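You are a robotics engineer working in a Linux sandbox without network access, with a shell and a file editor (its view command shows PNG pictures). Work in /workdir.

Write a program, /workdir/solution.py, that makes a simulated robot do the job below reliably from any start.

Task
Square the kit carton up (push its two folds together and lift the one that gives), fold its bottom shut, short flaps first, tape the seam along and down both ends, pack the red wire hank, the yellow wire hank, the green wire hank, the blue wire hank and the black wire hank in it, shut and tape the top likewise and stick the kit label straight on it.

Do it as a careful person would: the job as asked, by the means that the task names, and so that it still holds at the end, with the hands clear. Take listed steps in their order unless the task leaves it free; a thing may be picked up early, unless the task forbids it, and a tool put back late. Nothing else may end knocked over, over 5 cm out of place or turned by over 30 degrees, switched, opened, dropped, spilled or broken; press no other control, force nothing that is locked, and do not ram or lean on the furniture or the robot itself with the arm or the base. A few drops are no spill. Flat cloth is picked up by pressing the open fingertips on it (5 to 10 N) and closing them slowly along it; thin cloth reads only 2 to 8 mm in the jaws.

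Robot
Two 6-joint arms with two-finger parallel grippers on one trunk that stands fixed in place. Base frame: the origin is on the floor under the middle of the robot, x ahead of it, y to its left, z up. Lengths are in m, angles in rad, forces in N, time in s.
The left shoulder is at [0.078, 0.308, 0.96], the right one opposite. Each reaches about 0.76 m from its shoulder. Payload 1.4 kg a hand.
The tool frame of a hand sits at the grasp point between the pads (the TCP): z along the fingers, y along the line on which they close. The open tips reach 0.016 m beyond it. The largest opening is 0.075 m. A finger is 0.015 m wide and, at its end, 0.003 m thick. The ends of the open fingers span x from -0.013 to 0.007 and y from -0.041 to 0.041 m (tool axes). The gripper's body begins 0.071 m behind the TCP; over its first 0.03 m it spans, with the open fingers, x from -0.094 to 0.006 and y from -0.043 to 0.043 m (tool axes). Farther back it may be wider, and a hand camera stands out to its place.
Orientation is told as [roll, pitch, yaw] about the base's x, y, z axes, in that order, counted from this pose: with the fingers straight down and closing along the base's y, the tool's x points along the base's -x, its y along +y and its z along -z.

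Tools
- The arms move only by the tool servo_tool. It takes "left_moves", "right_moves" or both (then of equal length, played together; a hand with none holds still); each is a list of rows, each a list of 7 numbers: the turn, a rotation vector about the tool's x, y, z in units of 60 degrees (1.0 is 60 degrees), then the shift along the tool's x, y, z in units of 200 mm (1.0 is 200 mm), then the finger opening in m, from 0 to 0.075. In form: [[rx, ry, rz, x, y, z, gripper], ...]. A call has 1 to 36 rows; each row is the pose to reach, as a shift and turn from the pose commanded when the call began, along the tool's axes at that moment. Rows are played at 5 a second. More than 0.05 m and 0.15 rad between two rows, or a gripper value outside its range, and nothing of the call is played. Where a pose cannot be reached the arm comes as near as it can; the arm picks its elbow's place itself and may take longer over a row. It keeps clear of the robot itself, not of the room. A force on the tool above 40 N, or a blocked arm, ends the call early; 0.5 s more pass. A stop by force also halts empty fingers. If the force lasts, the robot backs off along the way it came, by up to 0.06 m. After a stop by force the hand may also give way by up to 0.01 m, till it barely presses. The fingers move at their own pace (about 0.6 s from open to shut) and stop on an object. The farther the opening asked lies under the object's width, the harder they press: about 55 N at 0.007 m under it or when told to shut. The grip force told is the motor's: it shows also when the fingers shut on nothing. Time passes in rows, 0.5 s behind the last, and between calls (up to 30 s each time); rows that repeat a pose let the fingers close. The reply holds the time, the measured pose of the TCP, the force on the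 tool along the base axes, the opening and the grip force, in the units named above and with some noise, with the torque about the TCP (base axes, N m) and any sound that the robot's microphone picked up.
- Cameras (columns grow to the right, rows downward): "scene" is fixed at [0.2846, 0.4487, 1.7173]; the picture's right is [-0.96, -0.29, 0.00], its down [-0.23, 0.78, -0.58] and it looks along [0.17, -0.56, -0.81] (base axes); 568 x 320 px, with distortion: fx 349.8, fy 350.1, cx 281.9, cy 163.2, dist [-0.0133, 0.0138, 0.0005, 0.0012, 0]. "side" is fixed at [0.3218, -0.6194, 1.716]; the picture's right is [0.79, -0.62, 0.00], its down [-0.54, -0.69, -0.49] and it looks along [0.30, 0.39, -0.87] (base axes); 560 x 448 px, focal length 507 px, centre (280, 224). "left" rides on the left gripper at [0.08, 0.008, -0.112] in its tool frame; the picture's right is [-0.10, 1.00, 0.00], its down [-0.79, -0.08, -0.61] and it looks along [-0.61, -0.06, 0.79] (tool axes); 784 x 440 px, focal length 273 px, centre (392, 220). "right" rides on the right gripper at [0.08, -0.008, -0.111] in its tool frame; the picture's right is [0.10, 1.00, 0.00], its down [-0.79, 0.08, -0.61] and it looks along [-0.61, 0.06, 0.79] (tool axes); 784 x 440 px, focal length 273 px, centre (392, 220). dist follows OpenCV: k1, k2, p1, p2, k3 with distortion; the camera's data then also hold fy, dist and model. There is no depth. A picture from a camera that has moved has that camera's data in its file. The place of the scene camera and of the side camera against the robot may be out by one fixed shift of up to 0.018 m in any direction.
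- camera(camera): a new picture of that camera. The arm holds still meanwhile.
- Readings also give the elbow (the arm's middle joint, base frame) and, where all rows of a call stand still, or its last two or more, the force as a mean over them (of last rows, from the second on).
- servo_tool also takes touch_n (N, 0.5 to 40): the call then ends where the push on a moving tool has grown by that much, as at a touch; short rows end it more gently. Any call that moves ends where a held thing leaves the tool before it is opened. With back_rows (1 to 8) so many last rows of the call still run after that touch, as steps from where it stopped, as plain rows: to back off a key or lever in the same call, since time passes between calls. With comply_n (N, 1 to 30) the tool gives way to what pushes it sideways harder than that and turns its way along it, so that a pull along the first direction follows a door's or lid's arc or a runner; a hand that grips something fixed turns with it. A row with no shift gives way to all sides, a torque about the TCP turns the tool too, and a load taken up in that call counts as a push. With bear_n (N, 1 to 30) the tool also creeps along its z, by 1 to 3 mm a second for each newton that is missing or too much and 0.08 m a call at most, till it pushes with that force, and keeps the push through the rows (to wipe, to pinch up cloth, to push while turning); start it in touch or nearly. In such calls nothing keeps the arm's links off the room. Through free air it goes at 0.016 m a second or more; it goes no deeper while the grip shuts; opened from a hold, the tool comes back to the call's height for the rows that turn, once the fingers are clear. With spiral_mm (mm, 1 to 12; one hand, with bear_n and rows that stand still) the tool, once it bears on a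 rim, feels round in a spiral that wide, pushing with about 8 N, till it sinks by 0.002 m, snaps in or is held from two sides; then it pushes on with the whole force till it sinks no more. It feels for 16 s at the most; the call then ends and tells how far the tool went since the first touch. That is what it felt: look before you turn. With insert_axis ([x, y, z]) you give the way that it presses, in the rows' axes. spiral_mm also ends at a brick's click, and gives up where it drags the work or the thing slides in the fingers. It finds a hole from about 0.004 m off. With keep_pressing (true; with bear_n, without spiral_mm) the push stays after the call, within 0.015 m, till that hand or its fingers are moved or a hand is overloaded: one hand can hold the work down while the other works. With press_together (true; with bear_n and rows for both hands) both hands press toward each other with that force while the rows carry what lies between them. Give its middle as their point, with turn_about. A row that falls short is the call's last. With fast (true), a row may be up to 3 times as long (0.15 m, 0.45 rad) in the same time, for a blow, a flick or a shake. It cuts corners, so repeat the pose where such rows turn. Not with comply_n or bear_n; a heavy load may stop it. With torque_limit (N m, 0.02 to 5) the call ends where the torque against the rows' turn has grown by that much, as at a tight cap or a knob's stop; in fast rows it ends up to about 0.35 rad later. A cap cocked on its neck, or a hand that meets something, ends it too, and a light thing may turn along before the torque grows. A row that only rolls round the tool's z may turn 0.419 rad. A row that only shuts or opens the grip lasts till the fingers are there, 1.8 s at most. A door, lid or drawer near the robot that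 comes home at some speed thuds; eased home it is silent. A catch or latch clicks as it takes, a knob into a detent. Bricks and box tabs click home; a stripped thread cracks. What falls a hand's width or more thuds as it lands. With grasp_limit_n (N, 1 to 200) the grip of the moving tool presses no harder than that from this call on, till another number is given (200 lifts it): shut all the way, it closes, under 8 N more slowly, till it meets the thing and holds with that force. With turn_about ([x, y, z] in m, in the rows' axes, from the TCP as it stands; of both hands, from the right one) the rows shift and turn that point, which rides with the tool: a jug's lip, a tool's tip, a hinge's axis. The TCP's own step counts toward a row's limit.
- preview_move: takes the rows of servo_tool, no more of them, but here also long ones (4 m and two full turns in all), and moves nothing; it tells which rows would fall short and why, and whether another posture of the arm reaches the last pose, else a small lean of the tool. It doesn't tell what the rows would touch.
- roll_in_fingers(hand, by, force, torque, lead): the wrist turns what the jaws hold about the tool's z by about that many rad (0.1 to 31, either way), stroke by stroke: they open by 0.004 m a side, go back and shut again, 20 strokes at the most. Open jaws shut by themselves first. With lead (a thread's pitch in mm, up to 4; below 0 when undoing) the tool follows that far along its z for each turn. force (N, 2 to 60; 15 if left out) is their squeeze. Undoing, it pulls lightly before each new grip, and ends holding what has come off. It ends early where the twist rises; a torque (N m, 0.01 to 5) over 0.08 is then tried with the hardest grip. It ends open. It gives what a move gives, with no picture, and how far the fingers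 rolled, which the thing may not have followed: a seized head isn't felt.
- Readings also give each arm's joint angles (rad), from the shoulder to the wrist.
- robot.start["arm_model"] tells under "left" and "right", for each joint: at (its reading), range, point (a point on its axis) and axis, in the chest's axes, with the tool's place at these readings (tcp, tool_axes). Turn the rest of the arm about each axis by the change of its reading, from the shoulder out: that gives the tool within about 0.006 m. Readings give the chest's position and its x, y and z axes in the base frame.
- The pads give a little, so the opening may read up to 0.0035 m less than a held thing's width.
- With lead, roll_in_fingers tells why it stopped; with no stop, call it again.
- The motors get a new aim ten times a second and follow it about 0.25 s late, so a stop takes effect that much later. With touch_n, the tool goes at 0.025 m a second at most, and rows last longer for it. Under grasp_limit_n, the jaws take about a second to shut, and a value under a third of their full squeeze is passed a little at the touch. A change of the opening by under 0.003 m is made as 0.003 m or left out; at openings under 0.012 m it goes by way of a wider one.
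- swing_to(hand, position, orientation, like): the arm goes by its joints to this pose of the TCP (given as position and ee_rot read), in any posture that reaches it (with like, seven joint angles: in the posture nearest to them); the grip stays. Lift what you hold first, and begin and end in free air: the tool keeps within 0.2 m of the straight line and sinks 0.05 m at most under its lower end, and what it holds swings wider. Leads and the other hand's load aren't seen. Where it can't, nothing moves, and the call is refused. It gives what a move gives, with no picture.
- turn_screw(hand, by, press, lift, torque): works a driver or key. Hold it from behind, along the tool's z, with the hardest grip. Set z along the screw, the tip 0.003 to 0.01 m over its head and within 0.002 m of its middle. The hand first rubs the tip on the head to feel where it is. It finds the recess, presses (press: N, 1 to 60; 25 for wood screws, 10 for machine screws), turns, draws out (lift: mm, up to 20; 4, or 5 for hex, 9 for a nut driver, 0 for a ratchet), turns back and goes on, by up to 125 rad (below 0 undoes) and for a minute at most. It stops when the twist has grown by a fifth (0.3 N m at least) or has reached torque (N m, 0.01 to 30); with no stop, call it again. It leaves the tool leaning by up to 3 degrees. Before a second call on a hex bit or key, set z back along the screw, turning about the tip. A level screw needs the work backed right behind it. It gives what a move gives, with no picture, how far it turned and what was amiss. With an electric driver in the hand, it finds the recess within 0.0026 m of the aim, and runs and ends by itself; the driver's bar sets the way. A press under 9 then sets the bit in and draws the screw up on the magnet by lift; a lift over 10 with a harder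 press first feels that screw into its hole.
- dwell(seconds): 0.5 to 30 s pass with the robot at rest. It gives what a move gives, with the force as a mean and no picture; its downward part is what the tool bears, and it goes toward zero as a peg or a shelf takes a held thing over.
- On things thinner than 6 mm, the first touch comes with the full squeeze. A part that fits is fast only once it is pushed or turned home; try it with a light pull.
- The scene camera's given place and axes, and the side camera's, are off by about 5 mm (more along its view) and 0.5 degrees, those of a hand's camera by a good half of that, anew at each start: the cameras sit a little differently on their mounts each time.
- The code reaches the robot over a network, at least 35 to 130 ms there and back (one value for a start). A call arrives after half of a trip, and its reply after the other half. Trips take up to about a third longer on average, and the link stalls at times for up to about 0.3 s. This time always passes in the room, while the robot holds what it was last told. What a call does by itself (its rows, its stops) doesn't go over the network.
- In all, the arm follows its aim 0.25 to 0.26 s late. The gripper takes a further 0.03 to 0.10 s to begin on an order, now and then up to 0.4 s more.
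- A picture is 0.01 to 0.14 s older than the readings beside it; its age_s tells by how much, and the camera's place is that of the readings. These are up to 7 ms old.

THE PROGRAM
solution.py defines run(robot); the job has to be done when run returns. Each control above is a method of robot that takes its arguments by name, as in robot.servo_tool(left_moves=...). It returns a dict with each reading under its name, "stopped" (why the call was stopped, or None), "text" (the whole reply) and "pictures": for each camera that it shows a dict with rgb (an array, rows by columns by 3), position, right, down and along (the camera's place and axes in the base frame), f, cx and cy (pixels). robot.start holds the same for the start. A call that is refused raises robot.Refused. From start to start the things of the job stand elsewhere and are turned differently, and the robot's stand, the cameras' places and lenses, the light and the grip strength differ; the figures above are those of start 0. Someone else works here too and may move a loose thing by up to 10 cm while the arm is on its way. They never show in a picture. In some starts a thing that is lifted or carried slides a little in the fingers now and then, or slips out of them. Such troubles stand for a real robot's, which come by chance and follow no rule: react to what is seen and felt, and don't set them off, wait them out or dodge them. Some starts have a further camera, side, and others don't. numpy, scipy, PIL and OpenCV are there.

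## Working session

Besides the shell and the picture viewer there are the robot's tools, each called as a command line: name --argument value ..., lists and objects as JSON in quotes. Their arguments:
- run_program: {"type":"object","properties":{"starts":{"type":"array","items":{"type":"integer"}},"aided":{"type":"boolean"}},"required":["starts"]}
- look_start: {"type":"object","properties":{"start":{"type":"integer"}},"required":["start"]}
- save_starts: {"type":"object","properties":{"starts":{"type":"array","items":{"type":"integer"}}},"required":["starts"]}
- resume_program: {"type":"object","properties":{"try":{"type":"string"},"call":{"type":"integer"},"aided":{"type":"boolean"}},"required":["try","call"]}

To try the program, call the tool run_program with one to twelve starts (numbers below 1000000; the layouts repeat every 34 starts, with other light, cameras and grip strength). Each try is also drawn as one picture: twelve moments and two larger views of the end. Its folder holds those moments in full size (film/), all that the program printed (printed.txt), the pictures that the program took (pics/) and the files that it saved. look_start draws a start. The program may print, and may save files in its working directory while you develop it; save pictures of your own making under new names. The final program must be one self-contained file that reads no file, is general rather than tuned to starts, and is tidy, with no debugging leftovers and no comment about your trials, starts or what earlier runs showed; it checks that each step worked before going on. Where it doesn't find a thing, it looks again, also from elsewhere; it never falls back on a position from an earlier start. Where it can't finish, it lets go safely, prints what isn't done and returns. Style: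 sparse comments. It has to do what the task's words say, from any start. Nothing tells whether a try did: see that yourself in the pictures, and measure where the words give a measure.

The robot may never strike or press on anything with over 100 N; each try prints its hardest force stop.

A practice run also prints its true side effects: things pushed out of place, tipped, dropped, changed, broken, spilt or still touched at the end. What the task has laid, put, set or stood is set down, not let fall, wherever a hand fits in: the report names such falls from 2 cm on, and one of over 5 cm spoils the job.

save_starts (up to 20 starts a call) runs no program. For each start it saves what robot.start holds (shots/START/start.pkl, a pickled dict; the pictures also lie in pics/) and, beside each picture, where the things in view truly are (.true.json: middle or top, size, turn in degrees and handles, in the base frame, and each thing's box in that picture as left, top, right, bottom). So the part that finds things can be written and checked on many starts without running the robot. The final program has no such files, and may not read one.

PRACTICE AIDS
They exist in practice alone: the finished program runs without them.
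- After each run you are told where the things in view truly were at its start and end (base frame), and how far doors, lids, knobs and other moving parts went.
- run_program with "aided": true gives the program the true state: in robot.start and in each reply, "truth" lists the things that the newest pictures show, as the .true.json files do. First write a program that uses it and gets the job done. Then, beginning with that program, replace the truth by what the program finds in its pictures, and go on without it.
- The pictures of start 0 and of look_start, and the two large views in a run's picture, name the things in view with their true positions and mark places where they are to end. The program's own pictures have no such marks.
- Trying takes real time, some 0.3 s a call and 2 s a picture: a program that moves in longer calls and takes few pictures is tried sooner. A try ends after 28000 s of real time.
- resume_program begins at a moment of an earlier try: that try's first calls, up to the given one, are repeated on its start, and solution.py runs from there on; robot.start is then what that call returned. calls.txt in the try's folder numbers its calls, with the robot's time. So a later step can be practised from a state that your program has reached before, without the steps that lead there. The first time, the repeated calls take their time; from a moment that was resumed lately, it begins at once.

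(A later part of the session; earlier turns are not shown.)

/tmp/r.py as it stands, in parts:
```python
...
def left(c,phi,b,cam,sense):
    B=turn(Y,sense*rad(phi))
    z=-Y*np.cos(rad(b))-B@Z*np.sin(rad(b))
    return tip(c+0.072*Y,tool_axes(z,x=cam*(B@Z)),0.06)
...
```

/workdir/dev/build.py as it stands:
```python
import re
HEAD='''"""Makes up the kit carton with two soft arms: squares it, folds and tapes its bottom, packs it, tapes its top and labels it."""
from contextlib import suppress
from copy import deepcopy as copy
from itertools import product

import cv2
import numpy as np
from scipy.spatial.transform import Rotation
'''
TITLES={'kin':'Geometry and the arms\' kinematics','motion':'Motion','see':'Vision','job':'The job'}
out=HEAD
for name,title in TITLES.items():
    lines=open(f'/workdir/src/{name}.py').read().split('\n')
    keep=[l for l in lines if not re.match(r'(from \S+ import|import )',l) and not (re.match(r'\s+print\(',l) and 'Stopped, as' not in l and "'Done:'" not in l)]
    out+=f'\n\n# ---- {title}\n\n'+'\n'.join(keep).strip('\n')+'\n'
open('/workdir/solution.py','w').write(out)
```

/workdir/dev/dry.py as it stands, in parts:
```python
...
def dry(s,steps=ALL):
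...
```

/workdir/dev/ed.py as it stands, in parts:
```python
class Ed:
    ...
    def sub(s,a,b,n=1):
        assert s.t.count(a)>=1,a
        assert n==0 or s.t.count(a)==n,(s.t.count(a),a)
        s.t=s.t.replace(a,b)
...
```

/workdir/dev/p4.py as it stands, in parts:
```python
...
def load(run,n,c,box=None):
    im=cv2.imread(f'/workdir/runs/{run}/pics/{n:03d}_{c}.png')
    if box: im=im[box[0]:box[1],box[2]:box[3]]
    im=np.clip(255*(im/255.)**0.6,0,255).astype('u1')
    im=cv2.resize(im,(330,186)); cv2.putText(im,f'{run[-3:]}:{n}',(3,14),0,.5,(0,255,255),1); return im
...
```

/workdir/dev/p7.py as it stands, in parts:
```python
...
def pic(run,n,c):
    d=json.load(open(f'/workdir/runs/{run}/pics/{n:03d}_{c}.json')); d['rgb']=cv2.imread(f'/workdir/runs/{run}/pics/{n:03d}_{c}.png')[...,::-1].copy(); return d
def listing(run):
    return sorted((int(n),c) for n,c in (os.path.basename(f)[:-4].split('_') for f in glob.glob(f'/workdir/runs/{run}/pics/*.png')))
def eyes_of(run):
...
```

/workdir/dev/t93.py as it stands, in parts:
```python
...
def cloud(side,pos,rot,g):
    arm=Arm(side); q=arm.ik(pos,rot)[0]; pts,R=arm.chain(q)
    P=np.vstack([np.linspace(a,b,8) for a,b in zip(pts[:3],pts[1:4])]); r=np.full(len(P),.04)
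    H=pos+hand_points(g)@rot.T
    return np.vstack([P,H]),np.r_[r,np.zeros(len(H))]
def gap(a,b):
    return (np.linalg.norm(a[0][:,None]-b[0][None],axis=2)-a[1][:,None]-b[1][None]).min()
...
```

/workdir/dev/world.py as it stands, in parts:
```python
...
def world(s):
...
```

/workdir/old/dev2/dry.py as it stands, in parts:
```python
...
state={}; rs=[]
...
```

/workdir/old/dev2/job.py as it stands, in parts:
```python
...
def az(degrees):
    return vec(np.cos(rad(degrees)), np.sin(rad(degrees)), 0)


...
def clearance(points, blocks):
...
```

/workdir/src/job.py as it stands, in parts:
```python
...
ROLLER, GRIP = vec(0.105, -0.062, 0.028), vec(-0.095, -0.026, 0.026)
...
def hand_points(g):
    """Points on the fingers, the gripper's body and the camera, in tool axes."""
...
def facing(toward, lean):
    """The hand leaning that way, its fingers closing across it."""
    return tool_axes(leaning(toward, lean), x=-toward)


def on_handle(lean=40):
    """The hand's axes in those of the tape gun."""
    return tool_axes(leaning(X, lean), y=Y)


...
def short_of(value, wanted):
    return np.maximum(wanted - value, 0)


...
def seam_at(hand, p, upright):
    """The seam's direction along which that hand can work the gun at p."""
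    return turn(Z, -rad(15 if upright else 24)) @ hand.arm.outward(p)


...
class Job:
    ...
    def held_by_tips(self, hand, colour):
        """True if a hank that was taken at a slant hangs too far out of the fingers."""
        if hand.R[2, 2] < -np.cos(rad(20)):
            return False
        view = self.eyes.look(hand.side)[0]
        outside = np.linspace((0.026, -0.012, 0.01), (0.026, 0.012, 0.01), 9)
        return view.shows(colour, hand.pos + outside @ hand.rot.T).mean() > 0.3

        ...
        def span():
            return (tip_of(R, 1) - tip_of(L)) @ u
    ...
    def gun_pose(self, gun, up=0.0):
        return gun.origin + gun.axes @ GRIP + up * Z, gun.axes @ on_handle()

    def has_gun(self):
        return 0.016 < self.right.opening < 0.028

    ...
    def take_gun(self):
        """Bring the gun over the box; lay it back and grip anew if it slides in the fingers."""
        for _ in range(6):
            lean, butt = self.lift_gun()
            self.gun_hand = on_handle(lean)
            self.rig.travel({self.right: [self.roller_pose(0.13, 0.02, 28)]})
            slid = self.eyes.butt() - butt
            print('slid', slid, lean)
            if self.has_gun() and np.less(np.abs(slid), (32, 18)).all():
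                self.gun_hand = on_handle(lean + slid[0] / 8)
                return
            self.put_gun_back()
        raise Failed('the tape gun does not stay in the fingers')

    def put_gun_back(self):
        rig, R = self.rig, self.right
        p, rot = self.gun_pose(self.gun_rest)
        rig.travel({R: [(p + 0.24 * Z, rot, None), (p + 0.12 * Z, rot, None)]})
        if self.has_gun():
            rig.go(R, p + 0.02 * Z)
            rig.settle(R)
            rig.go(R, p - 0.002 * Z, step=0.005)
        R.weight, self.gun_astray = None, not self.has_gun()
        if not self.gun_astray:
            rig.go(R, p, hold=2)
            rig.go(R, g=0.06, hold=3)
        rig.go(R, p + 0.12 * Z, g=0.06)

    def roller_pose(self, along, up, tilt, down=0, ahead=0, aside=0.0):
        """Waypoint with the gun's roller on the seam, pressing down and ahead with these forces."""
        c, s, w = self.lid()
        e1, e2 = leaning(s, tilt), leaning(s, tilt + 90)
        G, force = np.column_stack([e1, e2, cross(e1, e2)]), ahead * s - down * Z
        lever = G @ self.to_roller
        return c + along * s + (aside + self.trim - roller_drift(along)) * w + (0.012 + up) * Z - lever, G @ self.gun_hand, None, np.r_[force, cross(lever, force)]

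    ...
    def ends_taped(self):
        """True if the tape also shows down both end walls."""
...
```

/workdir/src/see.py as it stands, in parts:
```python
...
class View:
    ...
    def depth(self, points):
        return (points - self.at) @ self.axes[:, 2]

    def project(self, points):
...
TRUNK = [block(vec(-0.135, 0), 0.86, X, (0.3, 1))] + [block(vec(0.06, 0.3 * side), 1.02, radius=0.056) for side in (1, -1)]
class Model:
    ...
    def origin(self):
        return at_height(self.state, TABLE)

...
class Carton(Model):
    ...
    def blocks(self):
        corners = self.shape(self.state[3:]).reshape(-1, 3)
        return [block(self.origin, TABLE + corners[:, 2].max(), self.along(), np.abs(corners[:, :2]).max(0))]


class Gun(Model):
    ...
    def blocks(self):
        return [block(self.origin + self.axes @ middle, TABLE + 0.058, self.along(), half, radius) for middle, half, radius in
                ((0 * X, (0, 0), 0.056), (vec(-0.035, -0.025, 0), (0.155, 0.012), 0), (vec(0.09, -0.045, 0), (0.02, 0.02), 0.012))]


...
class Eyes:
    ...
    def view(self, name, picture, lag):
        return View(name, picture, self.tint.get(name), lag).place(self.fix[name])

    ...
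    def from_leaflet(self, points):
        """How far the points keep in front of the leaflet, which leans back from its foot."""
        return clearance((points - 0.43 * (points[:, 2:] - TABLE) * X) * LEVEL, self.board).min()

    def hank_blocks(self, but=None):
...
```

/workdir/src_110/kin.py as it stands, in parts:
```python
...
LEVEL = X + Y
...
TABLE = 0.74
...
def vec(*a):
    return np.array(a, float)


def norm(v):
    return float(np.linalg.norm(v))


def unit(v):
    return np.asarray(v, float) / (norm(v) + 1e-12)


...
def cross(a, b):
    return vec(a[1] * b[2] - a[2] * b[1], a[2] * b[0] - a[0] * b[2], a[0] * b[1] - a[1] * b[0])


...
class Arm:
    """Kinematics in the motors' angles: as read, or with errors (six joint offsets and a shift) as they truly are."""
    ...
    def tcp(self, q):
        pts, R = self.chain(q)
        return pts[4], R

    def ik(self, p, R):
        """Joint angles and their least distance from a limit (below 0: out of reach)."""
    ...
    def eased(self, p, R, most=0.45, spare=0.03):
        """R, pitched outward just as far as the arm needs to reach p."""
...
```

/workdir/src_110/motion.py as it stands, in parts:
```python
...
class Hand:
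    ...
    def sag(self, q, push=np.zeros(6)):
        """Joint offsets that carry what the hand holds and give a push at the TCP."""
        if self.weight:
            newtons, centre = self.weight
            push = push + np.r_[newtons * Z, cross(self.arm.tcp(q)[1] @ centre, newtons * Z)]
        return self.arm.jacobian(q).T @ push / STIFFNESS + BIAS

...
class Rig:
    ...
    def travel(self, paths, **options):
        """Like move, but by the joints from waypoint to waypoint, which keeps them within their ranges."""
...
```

View /workdir/out/a.png

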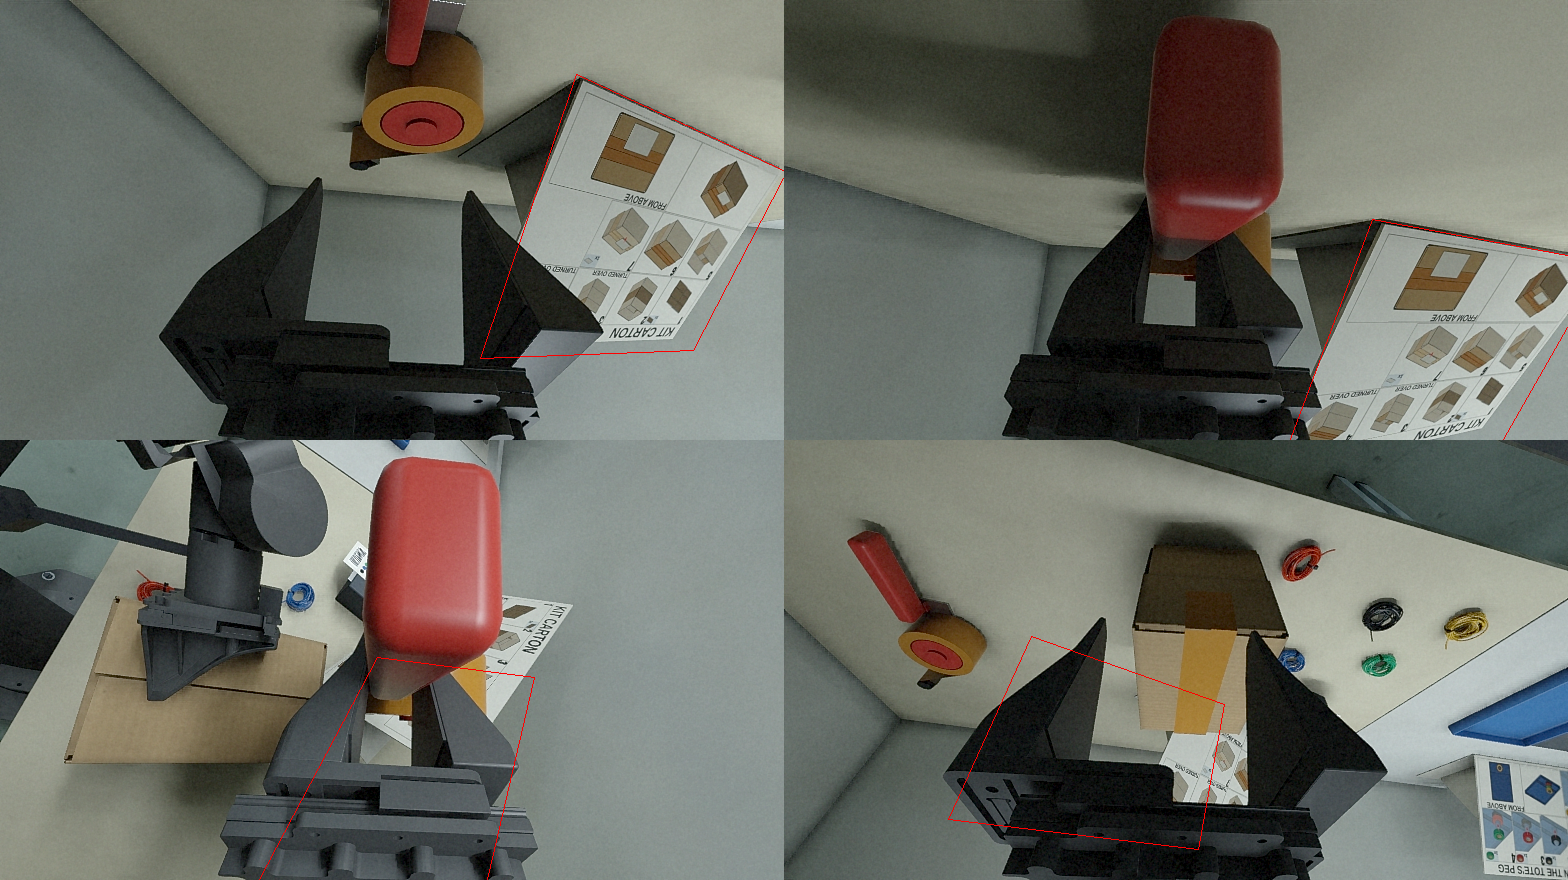

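```bash
cd /workdir/dev; cat > p12.py <<'E'
import cv2,numpy as np,glob,sys,os
from multiprocessing import Pool
def one(r):
    fs=sorted(glob.glob(f'{r}/film/*.png'))
    if len(fs)<12 or int(fs[-1].split('_')[-1][:-5])<500: return None
    a,b=[cv2.imread(f) for f in (fs[0],fs[-1])]
    if a.shape!=b.shape: return None
    S=cv2.SIFT_create(contrastThreshold=0.02); up=lambda im:cv2.resize(cv2.cvtColor(im,cv2.COLOR_BGR2GRAY),None,fx=2,fy=2,interpolation=cv2.INTER_CUBIC)
    (ka,da),(kb,db)=S.detectAndCompute(up(a),None),S.detectAndCompute(up(b),None)
    hsv=cv2.cvtColor(a,cv2.COLOR_BGR2HSV); tan=((a[...,2].astype(int)-a[...,0])>0.35*a[...,2])&(a[...,1]>0.5*a[...,2])&(a[...,2]>40)
    m=[x for x,y in cv2.BFMatcher().knnMatch(da,db,k=2) if x.distance<0.7*y.distance]
    P=np.array([ka[x.queryIdx].pt for x in m])/2; Q=np.array([kb[x.trainIdx].pt for x in m])/2
    allp=np.array([k.pt for k in ka])/2
    near=cv2.dilate(tan.astype('u1'),np.ones((9,9)))>0
    allp=allp[near[allp[:,1].astype(int),allp[:,0].astype(int)]]
    dens=np.array([(np.linalg.norm(allp-p,axis=1)<45).sum() for p in allp]); c=allp[dens.argmax()]
    sel=np.linalg.norm(P-c,axis=1)<45; d=np.linalg.norm(P-Q,axis=1)[sel]
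    s=int(r.split('start')[1])
    return f'{os.path.basename(r)}(L{s%34})',len(d),int((d<1).sum()),round(float(np.median(d)),1) if len(d) else None
with Pool(2) as P:
    R=[x for x in P.map(one,sorted(sum((glob.glob(f'/workdir/runs/{p}*') for p in sys.argv[1:]),[]))) if x]
print(len(R),'runs; suspicious:')
for x in R:
    if x[2]<12 or x[3]>0.7: print(*x)
E
time python p12.py 08 09 10 11
```

```text
108 runs; suspicious:
086_start10(L10) 84 3 1.5
090_start60(L26) 10 0 9.7
098_start77(L9) 1 0 112.8
099_start83(L15) 0 0 None
100_start89(L21) 2 0 177.8
103_start94(L26) 79 0 6.9
107_start117(L15) 1 0 38.4
110_start123(L21) 7 0 148.7
110_start128(L26) 56 0 10.3
real	0m36.752s
user	1m3.536s
sys	0m8.396s
```

```bash
cd /workdir/dev; cat > p13.py <<'E'
import cv2,numpy as np,glob,sys
rows=[]
for r in sys.argv[1:]:
    fs=sorted(glob.glob(f'/workdir/runs/{r}/film/*.png')); row=[]
    for k in (0,3,5,8,11):
        im=cv2.imread(fs[k]); im=cv2.resize(np.clip(255*(im/255.)**.7,0,255).astype('u1'),(400,225)); cv2.putText(im,r+' '+fs[k].split('/')[-1][:-4],(3,14),0,.45,(0,255,255),1); row.append(im)
    rows.append(np.hstack(row))
cv2.imwrite('/workdir/out/a.png',np.vstack(rows))
E
python p13.py 086_start10 098_start77 099_start83 100_start89 103_start94 107_start117 110_start128
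```

```text
(no output)
```

View /workdir/out/a.png

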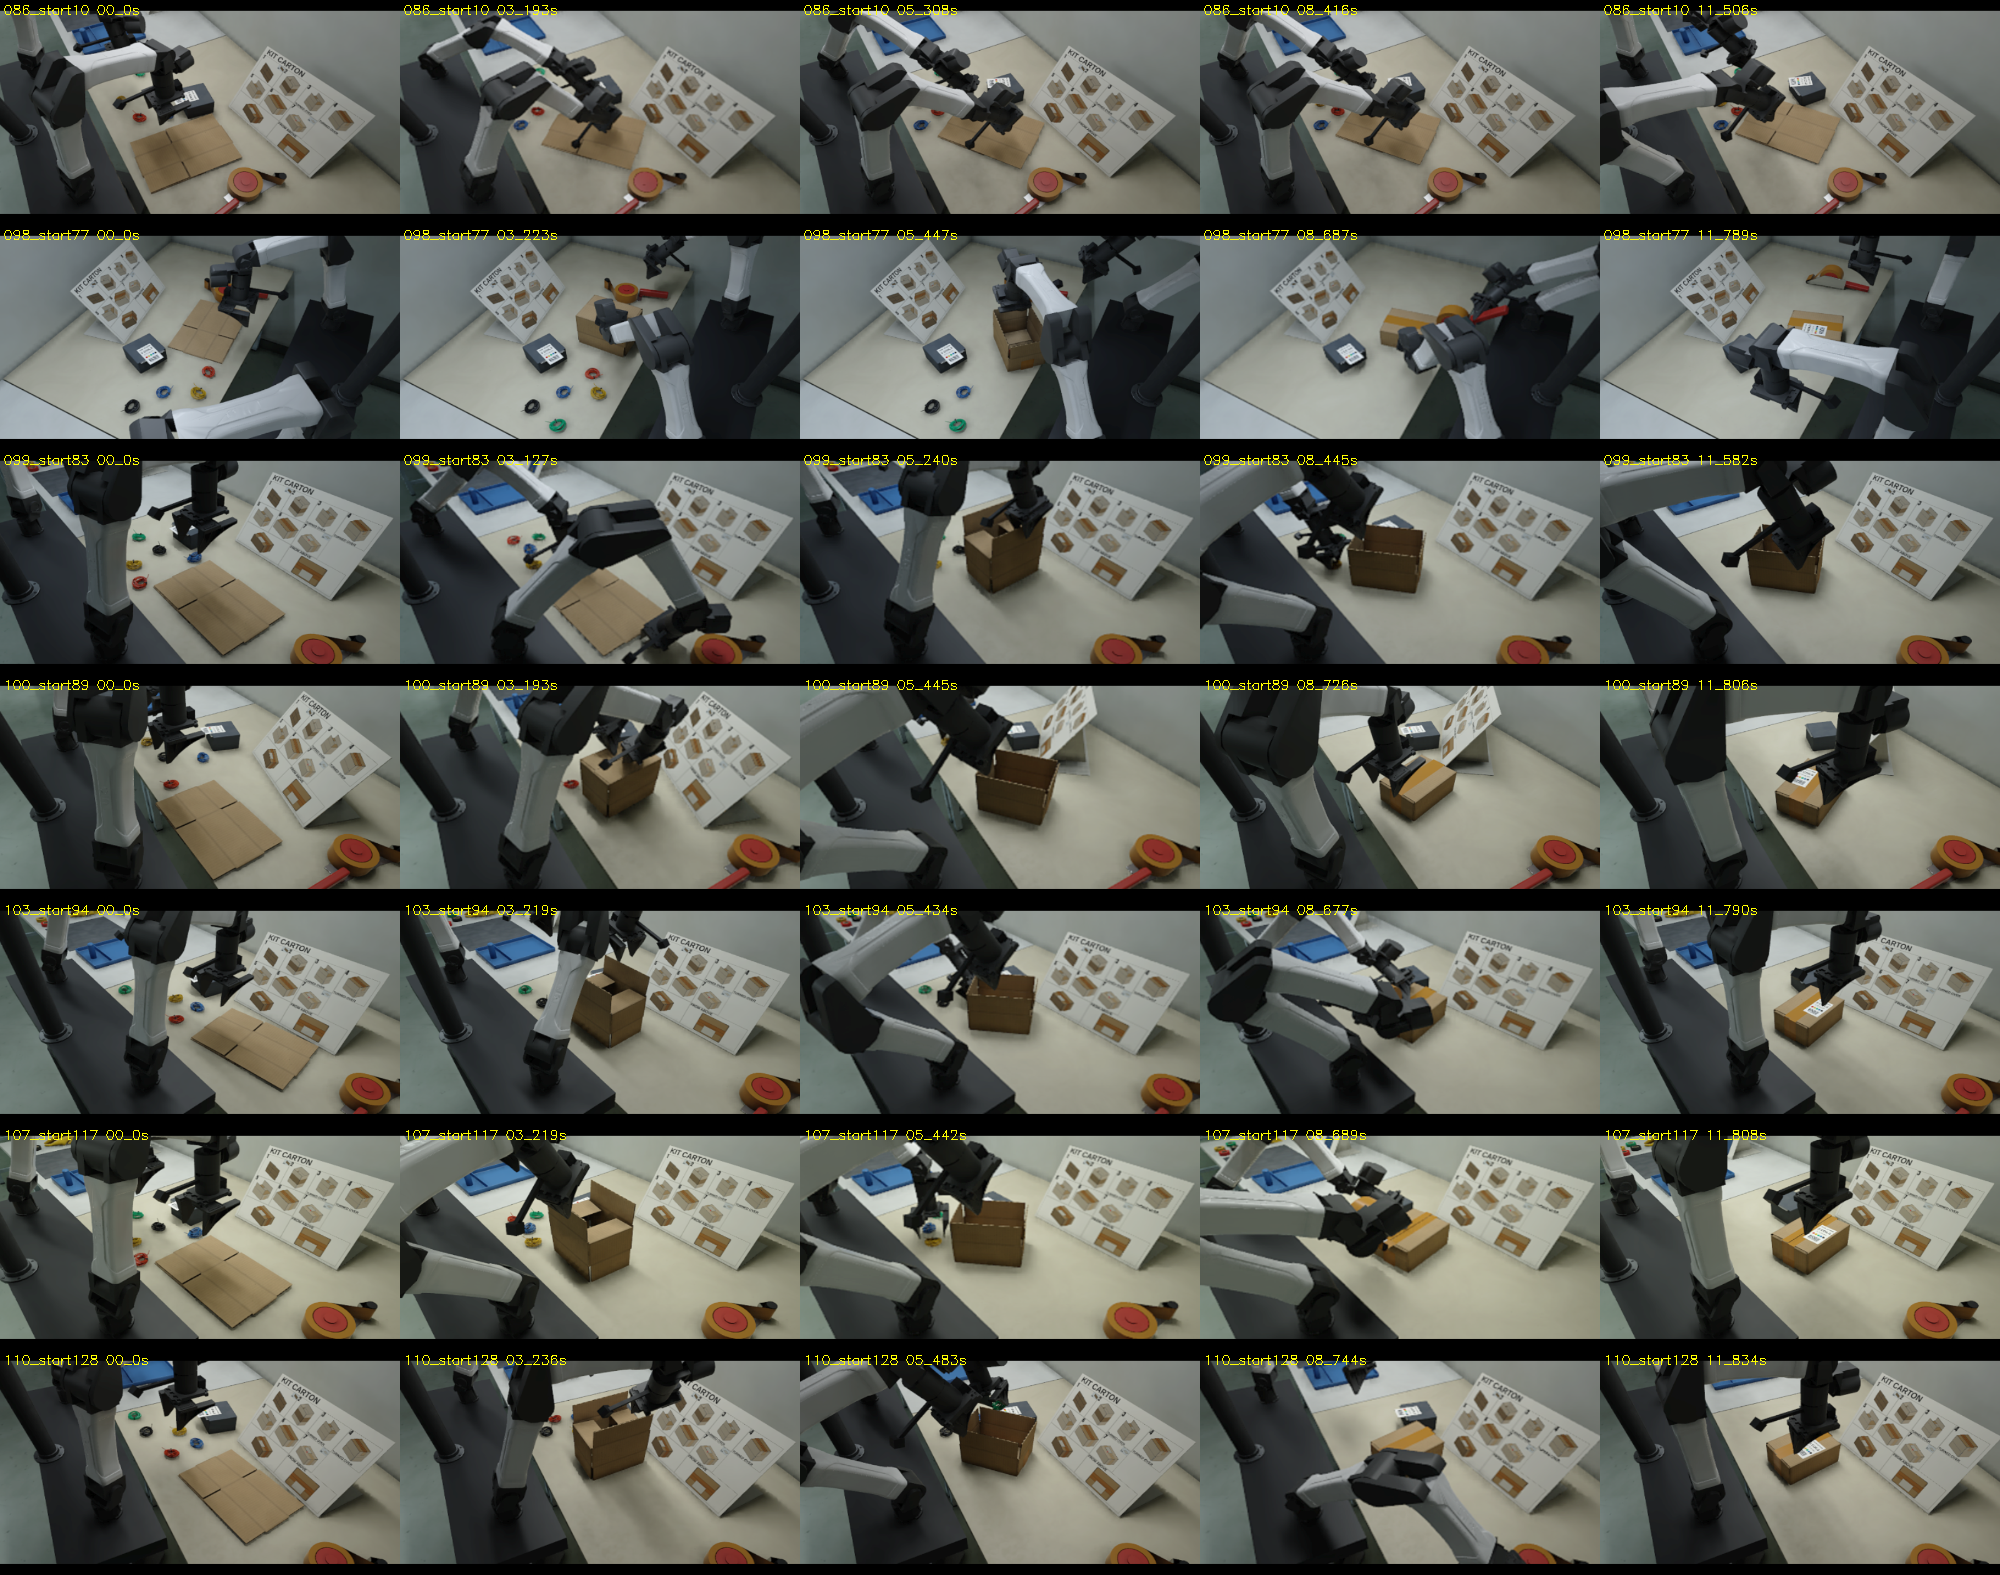

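```bash
cd /workdir; grep -n "^class Gun" -A24 src/see.py | cut -c1-200; grep -n "^def on_handle" -A5 src/job.py; grep -n "def fly" -A30 src/job.py | cut -c1-200; grep -n "def eased" -A16 src/kin.py | cut -c1-160; grep -n "def finish" -A14 src/job.py | cut -c1-200; sed -n 1,14p dev/t93.py | cut -c1-200
```

```text
390:class Gun(Model):
391-    """The tape gun on its side: the red core of its roll, at the origin, and its red handle."""
392-    colour, least, most = 'red', 15, 0.35
393-
394-    def shape(self, _):
395-        core = np.array([0.037 * az(a) + 0.054 * Z for a in np.arange(20) * np.pi / 10])
396-        return core, brick(vec(-0.125, -0.025, 0.03), (0.063, 0.01, 0.015))
397-
398-    def blocks(self):
399-        return [block(self.origin + self.axes @ middle, TABLE + 0.058, self.along(), half, radius) for middle, half, radius in
400-                ((0 * X, (0, 0), 0.056), (vec(-0.035, -0.025, 0), (0.155, 0.012), 0), (vec(0.09, -0.045, 0), (0.02, 0.02), 0.012))]
401-
402-
403-class Label(Model):
404-    colour, height, least, most = 'white', LABEL_Z, 10, 0.45
405-
406-    def shape(self, _):
407-        return [brick((self.height - TABLE) * Z, (0.045, 0.028, 0.0002))]
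408-
409-    def masks(self, view):
410-        own = morph(view.masks['white'], cv2.MORPH_CLOSE, 2)
411-        return own, ~own & (view.bright > 0.15)
412-
413-    def feeder(self):
414-        return brick(self.origin + 0.038 * self.axes[:, 0] + 0.037 * Z, (0.064, 0.05, 0.04), self.axes.T)
44:def on_handle(lean=40):
45-    """The hand's axes in those of the tape gun."""
46-    return tool_axes(leaning(X, lean), y=Y)
47-
48-
49-def flat_at(middle, angle):
115:    def fly(self, goals, height=SAFE):
116-        """Rise to that height, then go to the goals."""
117-        self.rig.travel({h: [(at_height(h.p, max(h.p[2], height)), None, None), goal] for h, goal in goals.items()})
118-
119-    def over(self, hand, p, R, g, height):
120-        self.fly({hand: (at_height(p, height), R, g)}, height)
121-
122-    def overlook(self, p, distance):
123-        self.fly({h: self.gaze(h, at_height(p, TABLE + 0.08) + 0.07 * h.sign * Y, distance) for h in self.hands})
124-
125-    def locate(self, *shapes, turns=(0,)):
126-        """Fit the carton in the first of these shapes. If that fails, seek it from farther off and return False."""
127-        shapes = shapes or [self.eyes.carton]
128-        if self.eyes.see_carton(shapes[0], turns):
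129-            return True
130-        for p, distance in ((shapes[0].origin, 0.3), (self.bench, 0.34)):
131-            self.overlook(p, distance)
132-            if self.eyes.find_carton(shapes):
133-                return False
134-        raise Failed('the carton is not to be seen as it should be')
135-
136-    def confirm(self, goals, height=SAFE, tol=0.02):
137-        """Go to the goals and look: True if the carton is where it was thought to be."""
138-        before = self.eyes.carton
139-        self.fly(goals, height)
140-        at_once = self.locate()
141-        if before.gap(self.eyes.carton) > tol:
142-            return False
143-        if not at_once:
144-            self.fly(goals, height)
145-        return True
144:    def eased(self, p, R, most=0.45, spare=0.03):
145-        """R, pitched outward just as far as the arm needs to reach p."""
146-        across = cross(Z, self.outward(p))
147-        best, best_margin = R, self.ik(p, R)[1]
148-        for angle in np.arange(0.02, most, 0.02):
149-            if best_margin >= spare:
150-                break
151-            pitched = turn(across, -angle) @ R
152-            margin = self.ik(p, pitched)[1]
153-            if margin > best_margin + 0.005:
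154-                best, best_margin = pitched, margin
155-        return best
156-
157-    def jacobian(self, q):
158-        pts, R = self.chain(q)
159-        q = self.true(q)
160-        across = cross(Z, az(q[0]))
1111:    def finish(self):
1112-        self.fly({h: self.home(h) for h in self.hands})
1113-
1114-    def let_go(self):
1115-        """Put down what the hands hold and draw them clear."""
1116-        if self.right.weight:
1117-            self.put_gun_back()
1118-        for hand in self.hands:
1119-            if hand.g == 0 and hand.opening > THINNEST:
1120-                self.rig.go(hand, at_height(hand.p, TABLE + 0.025), step=0.01, touch_n=8)
1121-            self.rig.go(hand, g=max(hand.g, min(hand.opening + 0.02, OPEN)), hold=3)
1122-        self.finish()
1123-
1124-
1125-STEPS = (('find the things', Job.survey, Job.plan),
from rep import *
def cloud(side,pos,rot,g):
    arm=Arm(side); q=arm.ik(pos,rot)[0]; pts,R=arm.chain(q)
    P=np.vstack([np.linspace(a,b,8) for a,b in zip(pts[:3],pts[1:4])]); r=np.full(len(P),.04)
    H=pos+hand_points(g)@rot.T
    return np.vstack([P,H]),np.r_[r,np.zeros(len(H))]
def gap(a,b):
    return (np.linalg.norm(a[0][:,None]-b[0][None],axis=2)-a[1][:,None]-b[1][None]).min()
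if __name__=='__main__':
  best={}
  for run in sorted(sum((glob.glob(f'/workdir/runs/{r}*') for r in sys.argv[1:]),[])):
    run=run.split('/')[-1]
    log={int(l.split()[0][1:]):l.split()[2].split(':')[0] for l in open(f'/workdir/runs/{run}/log.txt') if l.startswith('#') and len(l.split())>2}
    for n,name,k,r,H in replies(run):
```

```bash
cd /workdir/dev; cat > p14.py <<'E'
import dry as D
from dry import *
from multiprocessing import Pool
from t93 import cloud,gap
GUN=np.array([0.056*az(a)+z*Z for a in np.arange(12)*np.pi/6 for z in (0,.056)]+[vec(.105,-.062,0)+.014*az(a)+z*Z for a in np.arange(4)*np.pi/2 for z in (0,.056)]
   +[vec(.125,-.04,z) for z in (0,.056)]+[vec(x,-.025,.03) for x in (-.19,-.15,-.1)])
def board_gap(pts,board):
    ctr,_,al,_,_=board[0]; n=np.r_[al,0]; d=pts-np.r_[ctr-0.14*al,TABLE]
    up=unit(Z+0.48*n); front=-(d@unit(n-0.48*Z)); over=d[:,2]-0.275; side=np.maximum(pts[:,1]-0.1,-(0.5 if ctr[0]>.76 or ctr[0]<.74 else .35)-pts[:,1])
    v=np.stack([front,over,side],1)
    return (np.linalg.norm(np.maximum(v,0),axis=1)+np.minimum(v.max(1),0)).min()
def one(s):
    out={}; oldworld=D.world
    def w(s):
        J=oldworld(s); rig=J.rig
        class Spy(type(rig)):
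            def __setattr__(self,k,f):
                if k=='play':
                    def play(plans,f=f,**o):
                        names=[x.name for x in traceback.extract_stack() if x.filename.endswith('job.py') and x.name not in('fly','over','through','roll','<lambda>')]
                        for h,plan in plans.items():
                            for q,g in plan:
                                p,R=h.arm.tcp(q-h.slack*0.5-h.sag(h.goal,h.push)); pts=p+hand_points(g)@R.T
                                if h.weight:
                                    G=R@getattr(J,'gun_hand',on_handle()).T; gp=p+(GUN-ROLLER+J.to_roller)@G.T; pts=np.vstack([pts,gp])
                                    if names[-1] in('take_gun','put_gun_back'):
                                        L=rig.left; k2='Lhand_'+names[-1]; out[k2]=min(out.get(k2,1),gap((pts,np.zeros(len(pts))),cloud('left',L.p,L.R,L.g))-0.035)
                                        k2='box_'+names[-1]; out[k2]=min(out.get(k2,1),clearance(pts,J.eyes.carton.blocks()).min())
                                        k2='trunk_'+names[-1]; out[k2]=min(out.get(k2,1),clearance(pts,TRUNK).min()-0.01)
                                out[names[-1]]=min(out.get(names[-1],1),board_gap(pts,J.eyes.board))
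                        return f(plans,**o)
                    f=play
                object.__setattr__(self,k,f)
        rig.__class__=Spy
        return J
    D.world=w
    J,log,err=D.dry(s); D.world=oldworld
    bad={w_:round(m,2) for w_,h,m,e,p,b,f in log if m<0}
    return s,err,{k:round(v*1000) for k,v in out.items() if v<0.012},bad,round(J.eyes.board[0][0][0]-.162,3),J.spot[:2].round(2),J.gun_rest.state[:2].round(2),round(np.degrees(J.gun_rest.state[2]))
if __name__=='__main__':
  with Pool(2) as P:
    for r in P.map(one,list(map(int,sys.argv[1:]))): print(*r)
E
time python p14.py 21 26 27 31 10 15 11 12 24 30 1 33
```

```text
multiprocessing.pool.RemoteTraceback: 
"""
Traceback (most recent call last):
  File "/workdir/dev/p14.py", line 37, in one
    J,log,err=D.dry(s); D.world=oldworld
              ~~~~~^^^
  File "/workdir/dev/dry.py", line 36, in dry
    try: getattr(J,st)()
         ~~~~~~~~~~~~~^^
  File "/workdir/src/job.py", line 851, in seal
    self.take_gun()
    ~~~~~~~~~~~~~^^
  File "/workdir/src/job.py", line 721, in take_gun
    lean, butt = self.lift_gun()
                 ~~~~~~~~~~~~~^^
  File "/workdir/src/job.py", line 712, in lift_gun
    rig.go(R, R.p + 0.2 * Z)
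    ~~~~~~^^^^^^^^^^^^^^^^^^
  File "/workdir/src/motion.py", line 164, in go
    return self.move({hand: [(p, R, g, push)]}, **options)
           ~~~~~~~~~^^^^^^^^^^^^^^^^^^^^^^^^^^^^^^^^^^^^^^
  File "/workdir/dev/dry.py", line 26, in move
    return old(paths,**k)
  File "/workdir/src/motion.py", line 140, in move
    return self.play(plans, **options)
           ~~~~~~~~~^^^^^^^^^^^^^^^^^^
  File "/workdir/dev/p14.py", line 25, in play
    G=R@getattr(J,'gun_hand',on_handle()).T; gp=p+(GUN-ROLLER+J.to_roller)@G.T; pts=np.vstack([pts,gp])
        ^^^^^^^^^^^^^^^^^^^^^^^^^^^^^^^^^^^
AttributeError: 'NoneType' object has no attribute 'T'
"""

The above exception was the direct cause of the following exception:

Traceback (most recent call last):
  File "/workdir/dev/p14.py", line 42, in <module>
    for r in P.map(one,list(map(int,sys.argv[1:]))): print(*r)
             ~~~~~^^^^^^^^^^^^^^^^^^^^^^^^^^^^^^^^^
AttributeError: 'NoneType' object has no attribute 'T'

real	0m22.481s
user	0m39.041s
sys	0m1.765s
```

```bash
cd /workdir/dev; sed -i "s/G=R@getattr(J,'gun_hand',on_handle()).T/G=R@(on_handle() if J.gun_hand is None else J.gun_hand).T/" p14.py; time python p14.py 21 26 27 31 10 15 11 12 24 30 1 33 2>&1 | tail -20
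```

```text
21  {'take_gun': -65, 'tape_far_half': -1, 'put_gun_back': 11} {} 0.586 [ 0.44 -0.08] [ 0.6  -0.45] 1
26  {'take_gun': -44, 'tape_far_half': -58} {} 0.574 [ 0.45 -0.12] [ 0.47 -0.62] 28
27  {'take_gun': 4, 'tape_far_half': -3} {} 0.641 [ 0.45 -0.09] [ 0.56 -0.56] 358
31  {'lift_gun': 9, 'tape_far_half': -8, 'put_gun_back': -8} {} 0.644 [ 0.47 -0.13] [ 0.49 -0.48] 25
10  {'tape_far_half': -14} {} 0.645 [ 0.47 -0.23] [ 0.5  -0.48] 6
15  {'tape_far_half': -7, 'trunk_put_gun_back': 10} {} 0.65 [ 0.47 -0.14] [ 0.44 -0.54] 10
11  {'tape_far_half': -3, 'trunk_put_gun_back': 1} {} 0.655 [ 0.47 -0.14] [ 0.42 -0.54] 23
12  {'tape_far_half': 9, 'put_gun_back': -1} {} 0.664 [ 0.47 -0.14] [ 0.51 -0.5 ] 32
24  {'take_hank': 7, 'tape_far_half': 6} {} 0.672 [ 0.47 -0.14] [ 0.6 -0.5] 12
30  {} {} 0.675 [ 0.47 -0.14] [ 0.46 -0.53] 28
1  {} {} 0.682 [ 0.47 -0.14] [ 0.51 -0.43] 10
33  {} {} 0.691 [ 0.47 -0.14] [ 0.5  -0.54] -6
real	1m8.335s
user	2m9.830s
sys	0m2.456s
```

```bash
cd /workdir/dev; python - <<'E'
from ed import Ed
with Ed('job.py') as e:
    e.sub("""    def has_gun(self):
""","""    def gun_aloft(self, gun, up):
        \"\"\"Waypoint over the gun's place, drawn in as far as its nose needs to pass the leaflet.\"\"\"
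        p, rot = self.gun_pose(gun, up)
        nose = np.array([(gun.origin[0] + 0.13, -0.3, TABLE + 0.2)])
        return p - min(short_of(self.eyes.from_leaflet(nose), 0.03), 0.14) * X, rot, None

    def has_gun(self):
""")
    e.sub("self.rig.travel({self.right: [self.roller_pose(0.13, 0.02, 28)]})","self.rig.travel({self.right: [self.gun_aloft(self.eyes.gun, 0.2), self.roller_pose(0.13, 0.02, 28)]})")
    e.sub("rig.travel({R: [(p + 0.24 * Z, rot, None), (p + 0.12 * Z, rot, None)]})","rig.travel({R: [self.gun_aloft(self.gun_rest, 0.24), (p + 0.24 * Z, rot, None), (p + 0.12 * Z, rot, None)]})")
E
cat > p15.py <<'E'
from p7 import *
run=sys.argv[1]; E=eyes_of(run); L=[n for n,c in listing(run) if c=='scene']
S=cv2.SIFT_create(contrastThreshold=0.02); up=lambda n:cv2.resize(cv2.imread(f'/workdir/runs/{run}/pics/{n:03d}_scene.png',0),None,fx=2,fy=2,interpolation=cv2.INTER_CUBIC)
v=E.view('scene',pic(run,0,'scene'),0); ctr,_,al,_,_=E.board[0]; foot=np.r_[ctr-0.14*al,TABLE]; n_=np.r_[al,0]
c=v.project(foot+.15*Z+.07*n_-.05*Y); px=v.depth(foot+.15*Z)/v.f[0]
ka,da=S.detectAndCompute(up(0),None); out=[]
for n in L[1:]:
    kb,db=S.detectAndCompute(up(n),None)
    m=[x for x,y in cv2.BFMatcher().knnMatch(da,db,k=2) if x.distance<0.7*y.distance]
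    P=np.array([ka[x.queryIdx].pt for x in m])/2; Q=np.array([kb[x.trainIdx].pt for x in m])/2
    sel=np.linalg.norm(P-c,axis=1)<0.15/px
    if sel.sum()>8: out.append(f'{n}:{np.median(np.linalg.norm(P-Q,axis=1)[sel])*px*1000:.0f}')
print(run,' '.join(out))
E
python p15.py 110_start128; python p15.py 110_start129; python p14.py 21 26 27 31 12 24 2>&1 | tail
```

```text
110_start128 22:0 69:0 79:1 84:1 116:1 121:1 133:1 138:1 152:1 157:1 169:1 174:1 189:2 195:1 242:1 250:1 260:1 265:1 276:1 290:1 310:1 330:1 349:1 371:1 382:1 397:1 402:1 413:1 418:1 433:2 439:1 444:2 458:2 463:1 508:11 516:10 520:11 528:11 538:11 547:11 551:12 559:11 563:11
110_start129 21:0 46:0 56:0 61:0 102:0 107:0 119:0 125:0 140:0 145:0 156:0 161:0 175:0 182:0 229:0 238:0 249:0 254:0 265:0 281:0 303:0 323:0 343:0 367:0 378:0 392:0 397:0 408:0 413:0 427:0 434:0 480:0 488:0 492:0 500:0 509:0 518:0 522:0 530:0 534:0
21  {'take_gun': -33, 'tape_far_half': -1} {} 0.586 [ 0.44 -0.08] [ 0.6  -0.45] 1
26  {'take_gun': -44, 'tape_far_half': -58} {} 0.574 [ 0.45 -0.12] [ 0.47 -0.62] 28
27  {'take_gun': 4, 'tape_far_half': -3} {} 0.641 [ 0.45 -0.09] [ 0.56 -0.56] 358
31  {'lift_gun': 9, 'tape_far_half': -8, 'put_gun_back': -8} {} 0.644 [ 0.47 -0.13] [ 0.49 -0.48] 25
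12  {'tape_far_half': 9, 'put_gun_back': -1} {} 0.664 [ 0.47 -0.14] [ 0.51 -0.5 ] 32
24  {'take_hank': 7, 'tape_far_half': 6} {} 0.672 [ 0.47 -0.14] [ 0.6 -0.5] 12
```

```bash
cd /workdir/dev; cat > p16.py <<'E'
from p14 import *
def setup(s,top):
    J=world(s); J.plan(); E=J.eyes; R=J.right
    f=f'/workdir/out/pre{s}_{top}.pkl'
    if not os.path.exists(f):
        J2,_,_=D.dry(s,ALL[:ALL.index('seal')] if not top else ALL[:-3])
        pickle.dump((J2.eyes.carton,J2.left.p,J2.left.R),open(f,'wb'))
    E.carton,J.left.p,J.left.R=pickle.load(open(f,'rb'))
    J.gun_hand=on_handle(); J.to_roller=ROLLER-GRIP
    return J
def path(J,ways):
    R=J.right; out=[]; last=J.gun_pose(J.eyes.gun,0.2); last=(last[0],R.arm.eased(*last))
    for w in ways:
        a=R.arm.ik(*last)[0]; b,m=R.arm.ik(w[0],R.arm.eased(w[0],w[1]))
        for t in np.linspace(0,1,9):
            p,rot=R.arm.tcp(a+(b-a)*t); gp=p+(GUN-GRIP)@(rot@on_handle().T).T; pts=np.vstack([p+hand_points(.02)@rot.T,gp])
            out.append((board_gap(pts,J.eyes.board),clearance(pts,TRUNK).min(),clearance(pts,J.eyes.carton.blocks()).min(),gap((pts,np.zeros(len(pts))),cloud('left',J.left.p,J.left.R,0)),m))
        last=R.arm.tcp(b)
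    return np.array(out)
if __name__=='__main__':
  for s in map(int,sys.argv[1:]):
    for top in (0,1):
        J=setup(s,top); g=J.eyes.gun; end=J.roller_pose(0.13,0.02,28)
        print(s,top,'retract',(J.gun_pose(g,.2)[0]-J.gun_aloft(g,.2)[0]).round(3),J.gun_pose(g,.2)[0].round(2),end[0].round(2))
        for name,ways in (('old',[end]),('via',[J.gun_aloft(g,.2),end]),('via2',[J.gun_aloft(g,.2),J.roller_pose(0.09,0.06,28),end]),('via3',[J.gun_aloft(g,.24),J.roller_pose(0.07,0.07,28),end])):
            o=path(J,ways); print('  ',name,(o.min(0)*1000).round(),(np.minimum(o[:,0],.099)*1000).astype(int).tolist())
E
python p16.py 21 26
```

```text
plan [ 0.42 -0.18  0.74] [ 0.4  -0.13  0.74] [ 0.41 -0.1   0.74] [ 0.44 -0.08  0.74]
21 0 retract [0.101 0.    0.   ] [ 0.5  -0.48  0.97] [ 0.51 -0.07  1.13]
   old [-50. 215.  30.  77. 291.] [56, 24, 1, -7, -50, -26, 7, 54, 99]
   via [-15. 145.  30.  77. 291.] [56, 62, 70, 77, 85, 92, 98, 99, 99, 99, 82, 57, 12, -15, -2, 21, 59, 99]
   via2 [  9. 145.  30.  60. 291.] [56, 62, 70, 77, 85, 92, 98, 99, 99, 99, 85, 59, 8, 8, 28, 58, 99, 99, 99, 99, 99, 99, 99, 99, 99, 99, 99]
   via3 [ 19. 174.  30.  40. 291.] [56, 64, 72, 82, 91, 99, 99, 99, 99, 99, 99, 57, 18, 32, 52, 82, 99, 99, 99, 99, 99, 99, 99, 99, 99, 99, 99]
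plan [ 0.42 -0.18  0.74] [ 0.4  -0.13  0.74] [ 0.41 -0.1   0.74] [ 0.44 -0.08  0.74]
21 1 retract [0.101 0.    0.   ] [ 0.5  -0.48  0.97] [ 0.5  -0.06  1.06]
   old [-59. 215.  31.  77. 348.] [56, 19, -8, -25, -59, -41, -9, 34, 91]
   via [-25. 145.  31.  77. 348.] [56, 62, 70, 77, 85, 92, 98, 99, 99, 99, 78, 50, -5, -24, -16, 4, 40, 91]
   via2 [ -8. 145.  31.  60. 348.] [56, 62, 70, 77, 85, 92, 98, 99, 99, 99, 83, 46, -8, 0, 14, 42, 83, 99, 99, 99, 99, 99, 99, 99, 99, 97, 91]
   via3 [ 11. 173.  31.  40. 348.] [56, 64, 72, 82, 91, 99, 99, 99, 99, 99, 95, 44, 11, 22, 36, 63, 99, 99, 99, 99, 99, 99, 99, 99, 99, 99, 91]
plan [ 0.42 -0.28  0.74] [ 0.4  -0.13  0.74] [ 0.4  -0.1   0.74] [ 0.45 -0.12  0.74]
26 0 retract [0. 0. 0.] [ 0.4  -0.69  0.97] [ 0.52 -0.11  1.13]
   old [-29. 142.  30.  84. 343.] [99, 73, 17, -15, -29, -29, -13, 18, 69]
   via [-29. 142.  30.  84.  60.] [99, 99, 99, 99, 99, 99, 99, 99, 99, 99, 73, 17, -15, -29, -29, -13, 18, 69]
   via2 [ -5. 142.  30.  71.  60.] [99, 99, 99, 99, 99, 99, 99, 99, 99, 99, 74, 21, 1, -4, 2, 25, 65, 99, 99, 99, 99, 99, 96, 89, 82, 76, 69]
   via3 [ 18. 142.  30.  51.  44.] [99, 99, 99, 99, 99, 99, 99, 99, 99, 99, 87, 42, 22, 17, 23, 46, 87, 99, 99, 99, 99, 99, 99, 97, 88, 79, 69]
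plan [ 0.42 -0.28  0.74] [ 0.4  -0.13  0.74] [ 0.4  -0.1   0.74] [ 0.45 -0.12  0.74]
26 1 retract [0. 0. 0.] [ 0.4  -0.69  0.97] [ 0.52 -0.1   1.06]
   old [-49. 142.  31.  84. 405.] [99, 67, 4, -28, -45, -48, -38, -10, 38]
   via [-49. 142.  31.  84.  60.] [99, 99, 99, 99, 99, 99, 99, 99, 99, 99, 67, 4, -28, -45, -48, -38, -10, 38]
   via2 [-19. 142.  31.  71.  60.] [99, 99, 99, 99, 99, 99, 99, 99, 99, 99, 68, 12, -10, -19, -15, 1, 36, 91, 91, 84, 78, 71, 64, 58, 51, 45, 38]
   via3 [  2. 142.  31.  51.  44.] [99, 99, 99, 99, 99, 99, 99, 99, 99, 99, 82, 33, 10, 1, 5, 22, 57, 99, 99, 99, 94, 85, 75, 66, 57, 48, 38]
```

```bash
cd /workdir/dev; python - <<'E'
from ed import Ed
with Ed('job.py') as e:
    e.span("    def gun_aloft(self","    def has_gun(self):","""    def carry_gun(self, goal):
        \"\"\"Take the gun to that waypoint, drawn in wherever it would brush the leaflet.\"\"\"
        R, way = self.right, []
        for q in np.linspace(R.goal, R.arm.ik(goal[0], R.arm.eased(*goal[:2]))[0], 7)[1:-1]:
            p, rot = R.arm.tcp(q)
            rollers = p + (np.array([ROLLER, ROLLER * Z]) - GRIP) @ on_handle() @ rot.T
            way.append((p - min(short_of(self.eyes.from_leaflet(rollers), 0.08), 0.12) * X, rot, None))
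        self.rig.travel({R: [*way, goal]})

""")
    e.sub("self.rig.travel({self.right: [self.gun_aloft(self.eyes.gun, 0.2), self.roller_pose(0.13, 0.02, 28)]})","self.carry_gun(self.roller_pose(0.13, 0.02, 28))")
    e.sub("rig.travel({R: [self.gun_aloft(self.gun_rest, 0.24), (p + 0.24 * Z, rot, None), (p + 0.12 * Z, rot, None)]})","self.carry_gun((p + 0.24 * Z, rot, None))\n        rig.travel({R: [(p + 0.12 * Z, rot, None)]})")
with Ed('see.py') as e:
    e.sub("        return clearance((points - 0.43 * (points[:, 2:] - TABLE) * X) * LEVEL, self.board).min()\n","""        centre, _, back, half, _ = self.board[0]
        return ((centre - points[:, :2]) @ back - half[0] + 0.43 * (points[:, 2] - TABLE)).min()
""")
E
sed -i "s/if names\[-1\] in('take_gun','put_gun_back')/if names[-1] in('carry_gun',)/" p14.py; time python p14.py 21 26 27 31 12 24 11 15 10 32 2>&1 | tail -12
```

```text
21  {'tape_far_half': -1} {} 0.586 [ 0.44 -0.08] [ 0.6  -0.45] 1
26  {'tape_far_half': -58} {} 0.574 [ 0.45 -0.12] [ 0.47 -0.62] 28
27  {'tape_far_half': -3} {} 0.641 [ 0.45 -0.09] [ 0.56 -0.56] 358
31  {'lift_gun': 9, 'tape_far_half': -8, 'put_gun_back': -8} {} 0.644 [ 0.47 -0.13] [ 0.49 -0.48] 25
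12  {'tape_far_half': 9, 'put_gun_back': -1} {} 0.664 [ 0.47 -0.14] [ 0.51 -0.5 ] 32
24  {'take_hank': 7, 'tape_far_half': 6} {} 0.672 [ 0.47 -0.14] [ 0.6 -0.5] 12
11  {'tape_far_half': -3} {} 0.655 [ 0.47 -0.14] [ 0.42 -0.54] 23
15  {'tape_far_half': -7} {} 0.65 [ 0.47 -0.14] [ 0.44 -0.54] 10
10  {'tape_far_half': -14} {} 0.645 [ 0.47 -0.23] [ 0.5  -0.48] 6
32  {} {} 0.716 [ 0.49 -0.21] [ 0.56 -0.66] 9
real	1m14.188s
user	1m57.188s
sys	0m2.380s
```

```bash
cd /workdir; python dev/build.py; cd dev; cat > p17.py <<'E'
import cv2,numpy as np,glob,sys
ims=[]
for r in sys.argv[1:]:
    for c in ('scene','side'):
        fs=sorted(glob.glob(f'/workdir/runs/{r}/pics/*_{c}.png'))
        if not fs: ims.append(np.zeros((226,330,3),'u1')); continue
        a,b=[cv2.imread(f,0).astype(float) for f in (fs[1],fs[-1])]
        a,b=[np.clip(255*(x/np.percentile(x,95)*.85)**.7,0,255) for x in (a,b)]
        im=cv2.resize(np.dstack([b,b,a]).astype('u1'),(330,226),interpolation=cv2.INTER_AREA); cv2.putText(im,r[-3:],(3,14),0,.5,(0,255,255),1); ims.append(im)
while len(ims)%6: ims.append(ims[0]*0)
cv2.imwrite('/workdir/out/a.png',np.vstack([np.hstack(ims[i:i+6]) for i in range(0,len(ims),6)]))
E
python p17.py $(cd ../runs; ls -d 110_start*)
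cat > p18.py <<'E'
from p7 import *
run='110_start123'; E=eyes_of(run); st=E.rig.robot.start
J=Job(E.rig); J.eyes=E
for n,col in ((261,'red'),(285,'yellow'),(305,'green')):
    v=E.view('left',pic(run,n,'left'),0); E.look=lambda *a:[v]; L=J.left; L.pos,L.rot=Arm('left',E.fix['left'][6:]).tcp(v.q); L.R=facing(X,36)
    print(n,J.held_by_tips(L,col))
for z,c0 in ((.902,(0.43,-0.08)),(.831,(0.43,-0.08))):
    s=seam_at(J.right,vec(*c0,0),z<.9); J.lid=lambda:(vec(*c0,z),s,cross(Z,s)); E.views={'right':v}; J.tail_tint=lambda *a:1
    J.rig.travel=lambda paths:0
    def travel(paths,**k):
        p,R=paths[J.right][-1][:2]; print('  ',(p-vec(*c0,z))@s,J.right.arm.ik(p,R)[1],E.from_leaflet(p+hand_points(0)@R.T))
    J.rig.travel=travel; print(J.ends_taped())
E
python p18.py
```

```text
261 True
285 True
305 False
   0.17999999999916375 0.39624429423907004 0.016171858855852123
   -0.15490565509427767 0.13956751504435028 0.29182732759123853
True
   0.15416008119290803 0.24108100701005797 0.0011365569702925238
   -0.18479138048863283 0.13956751504435028 0.29182732759123853
True
```

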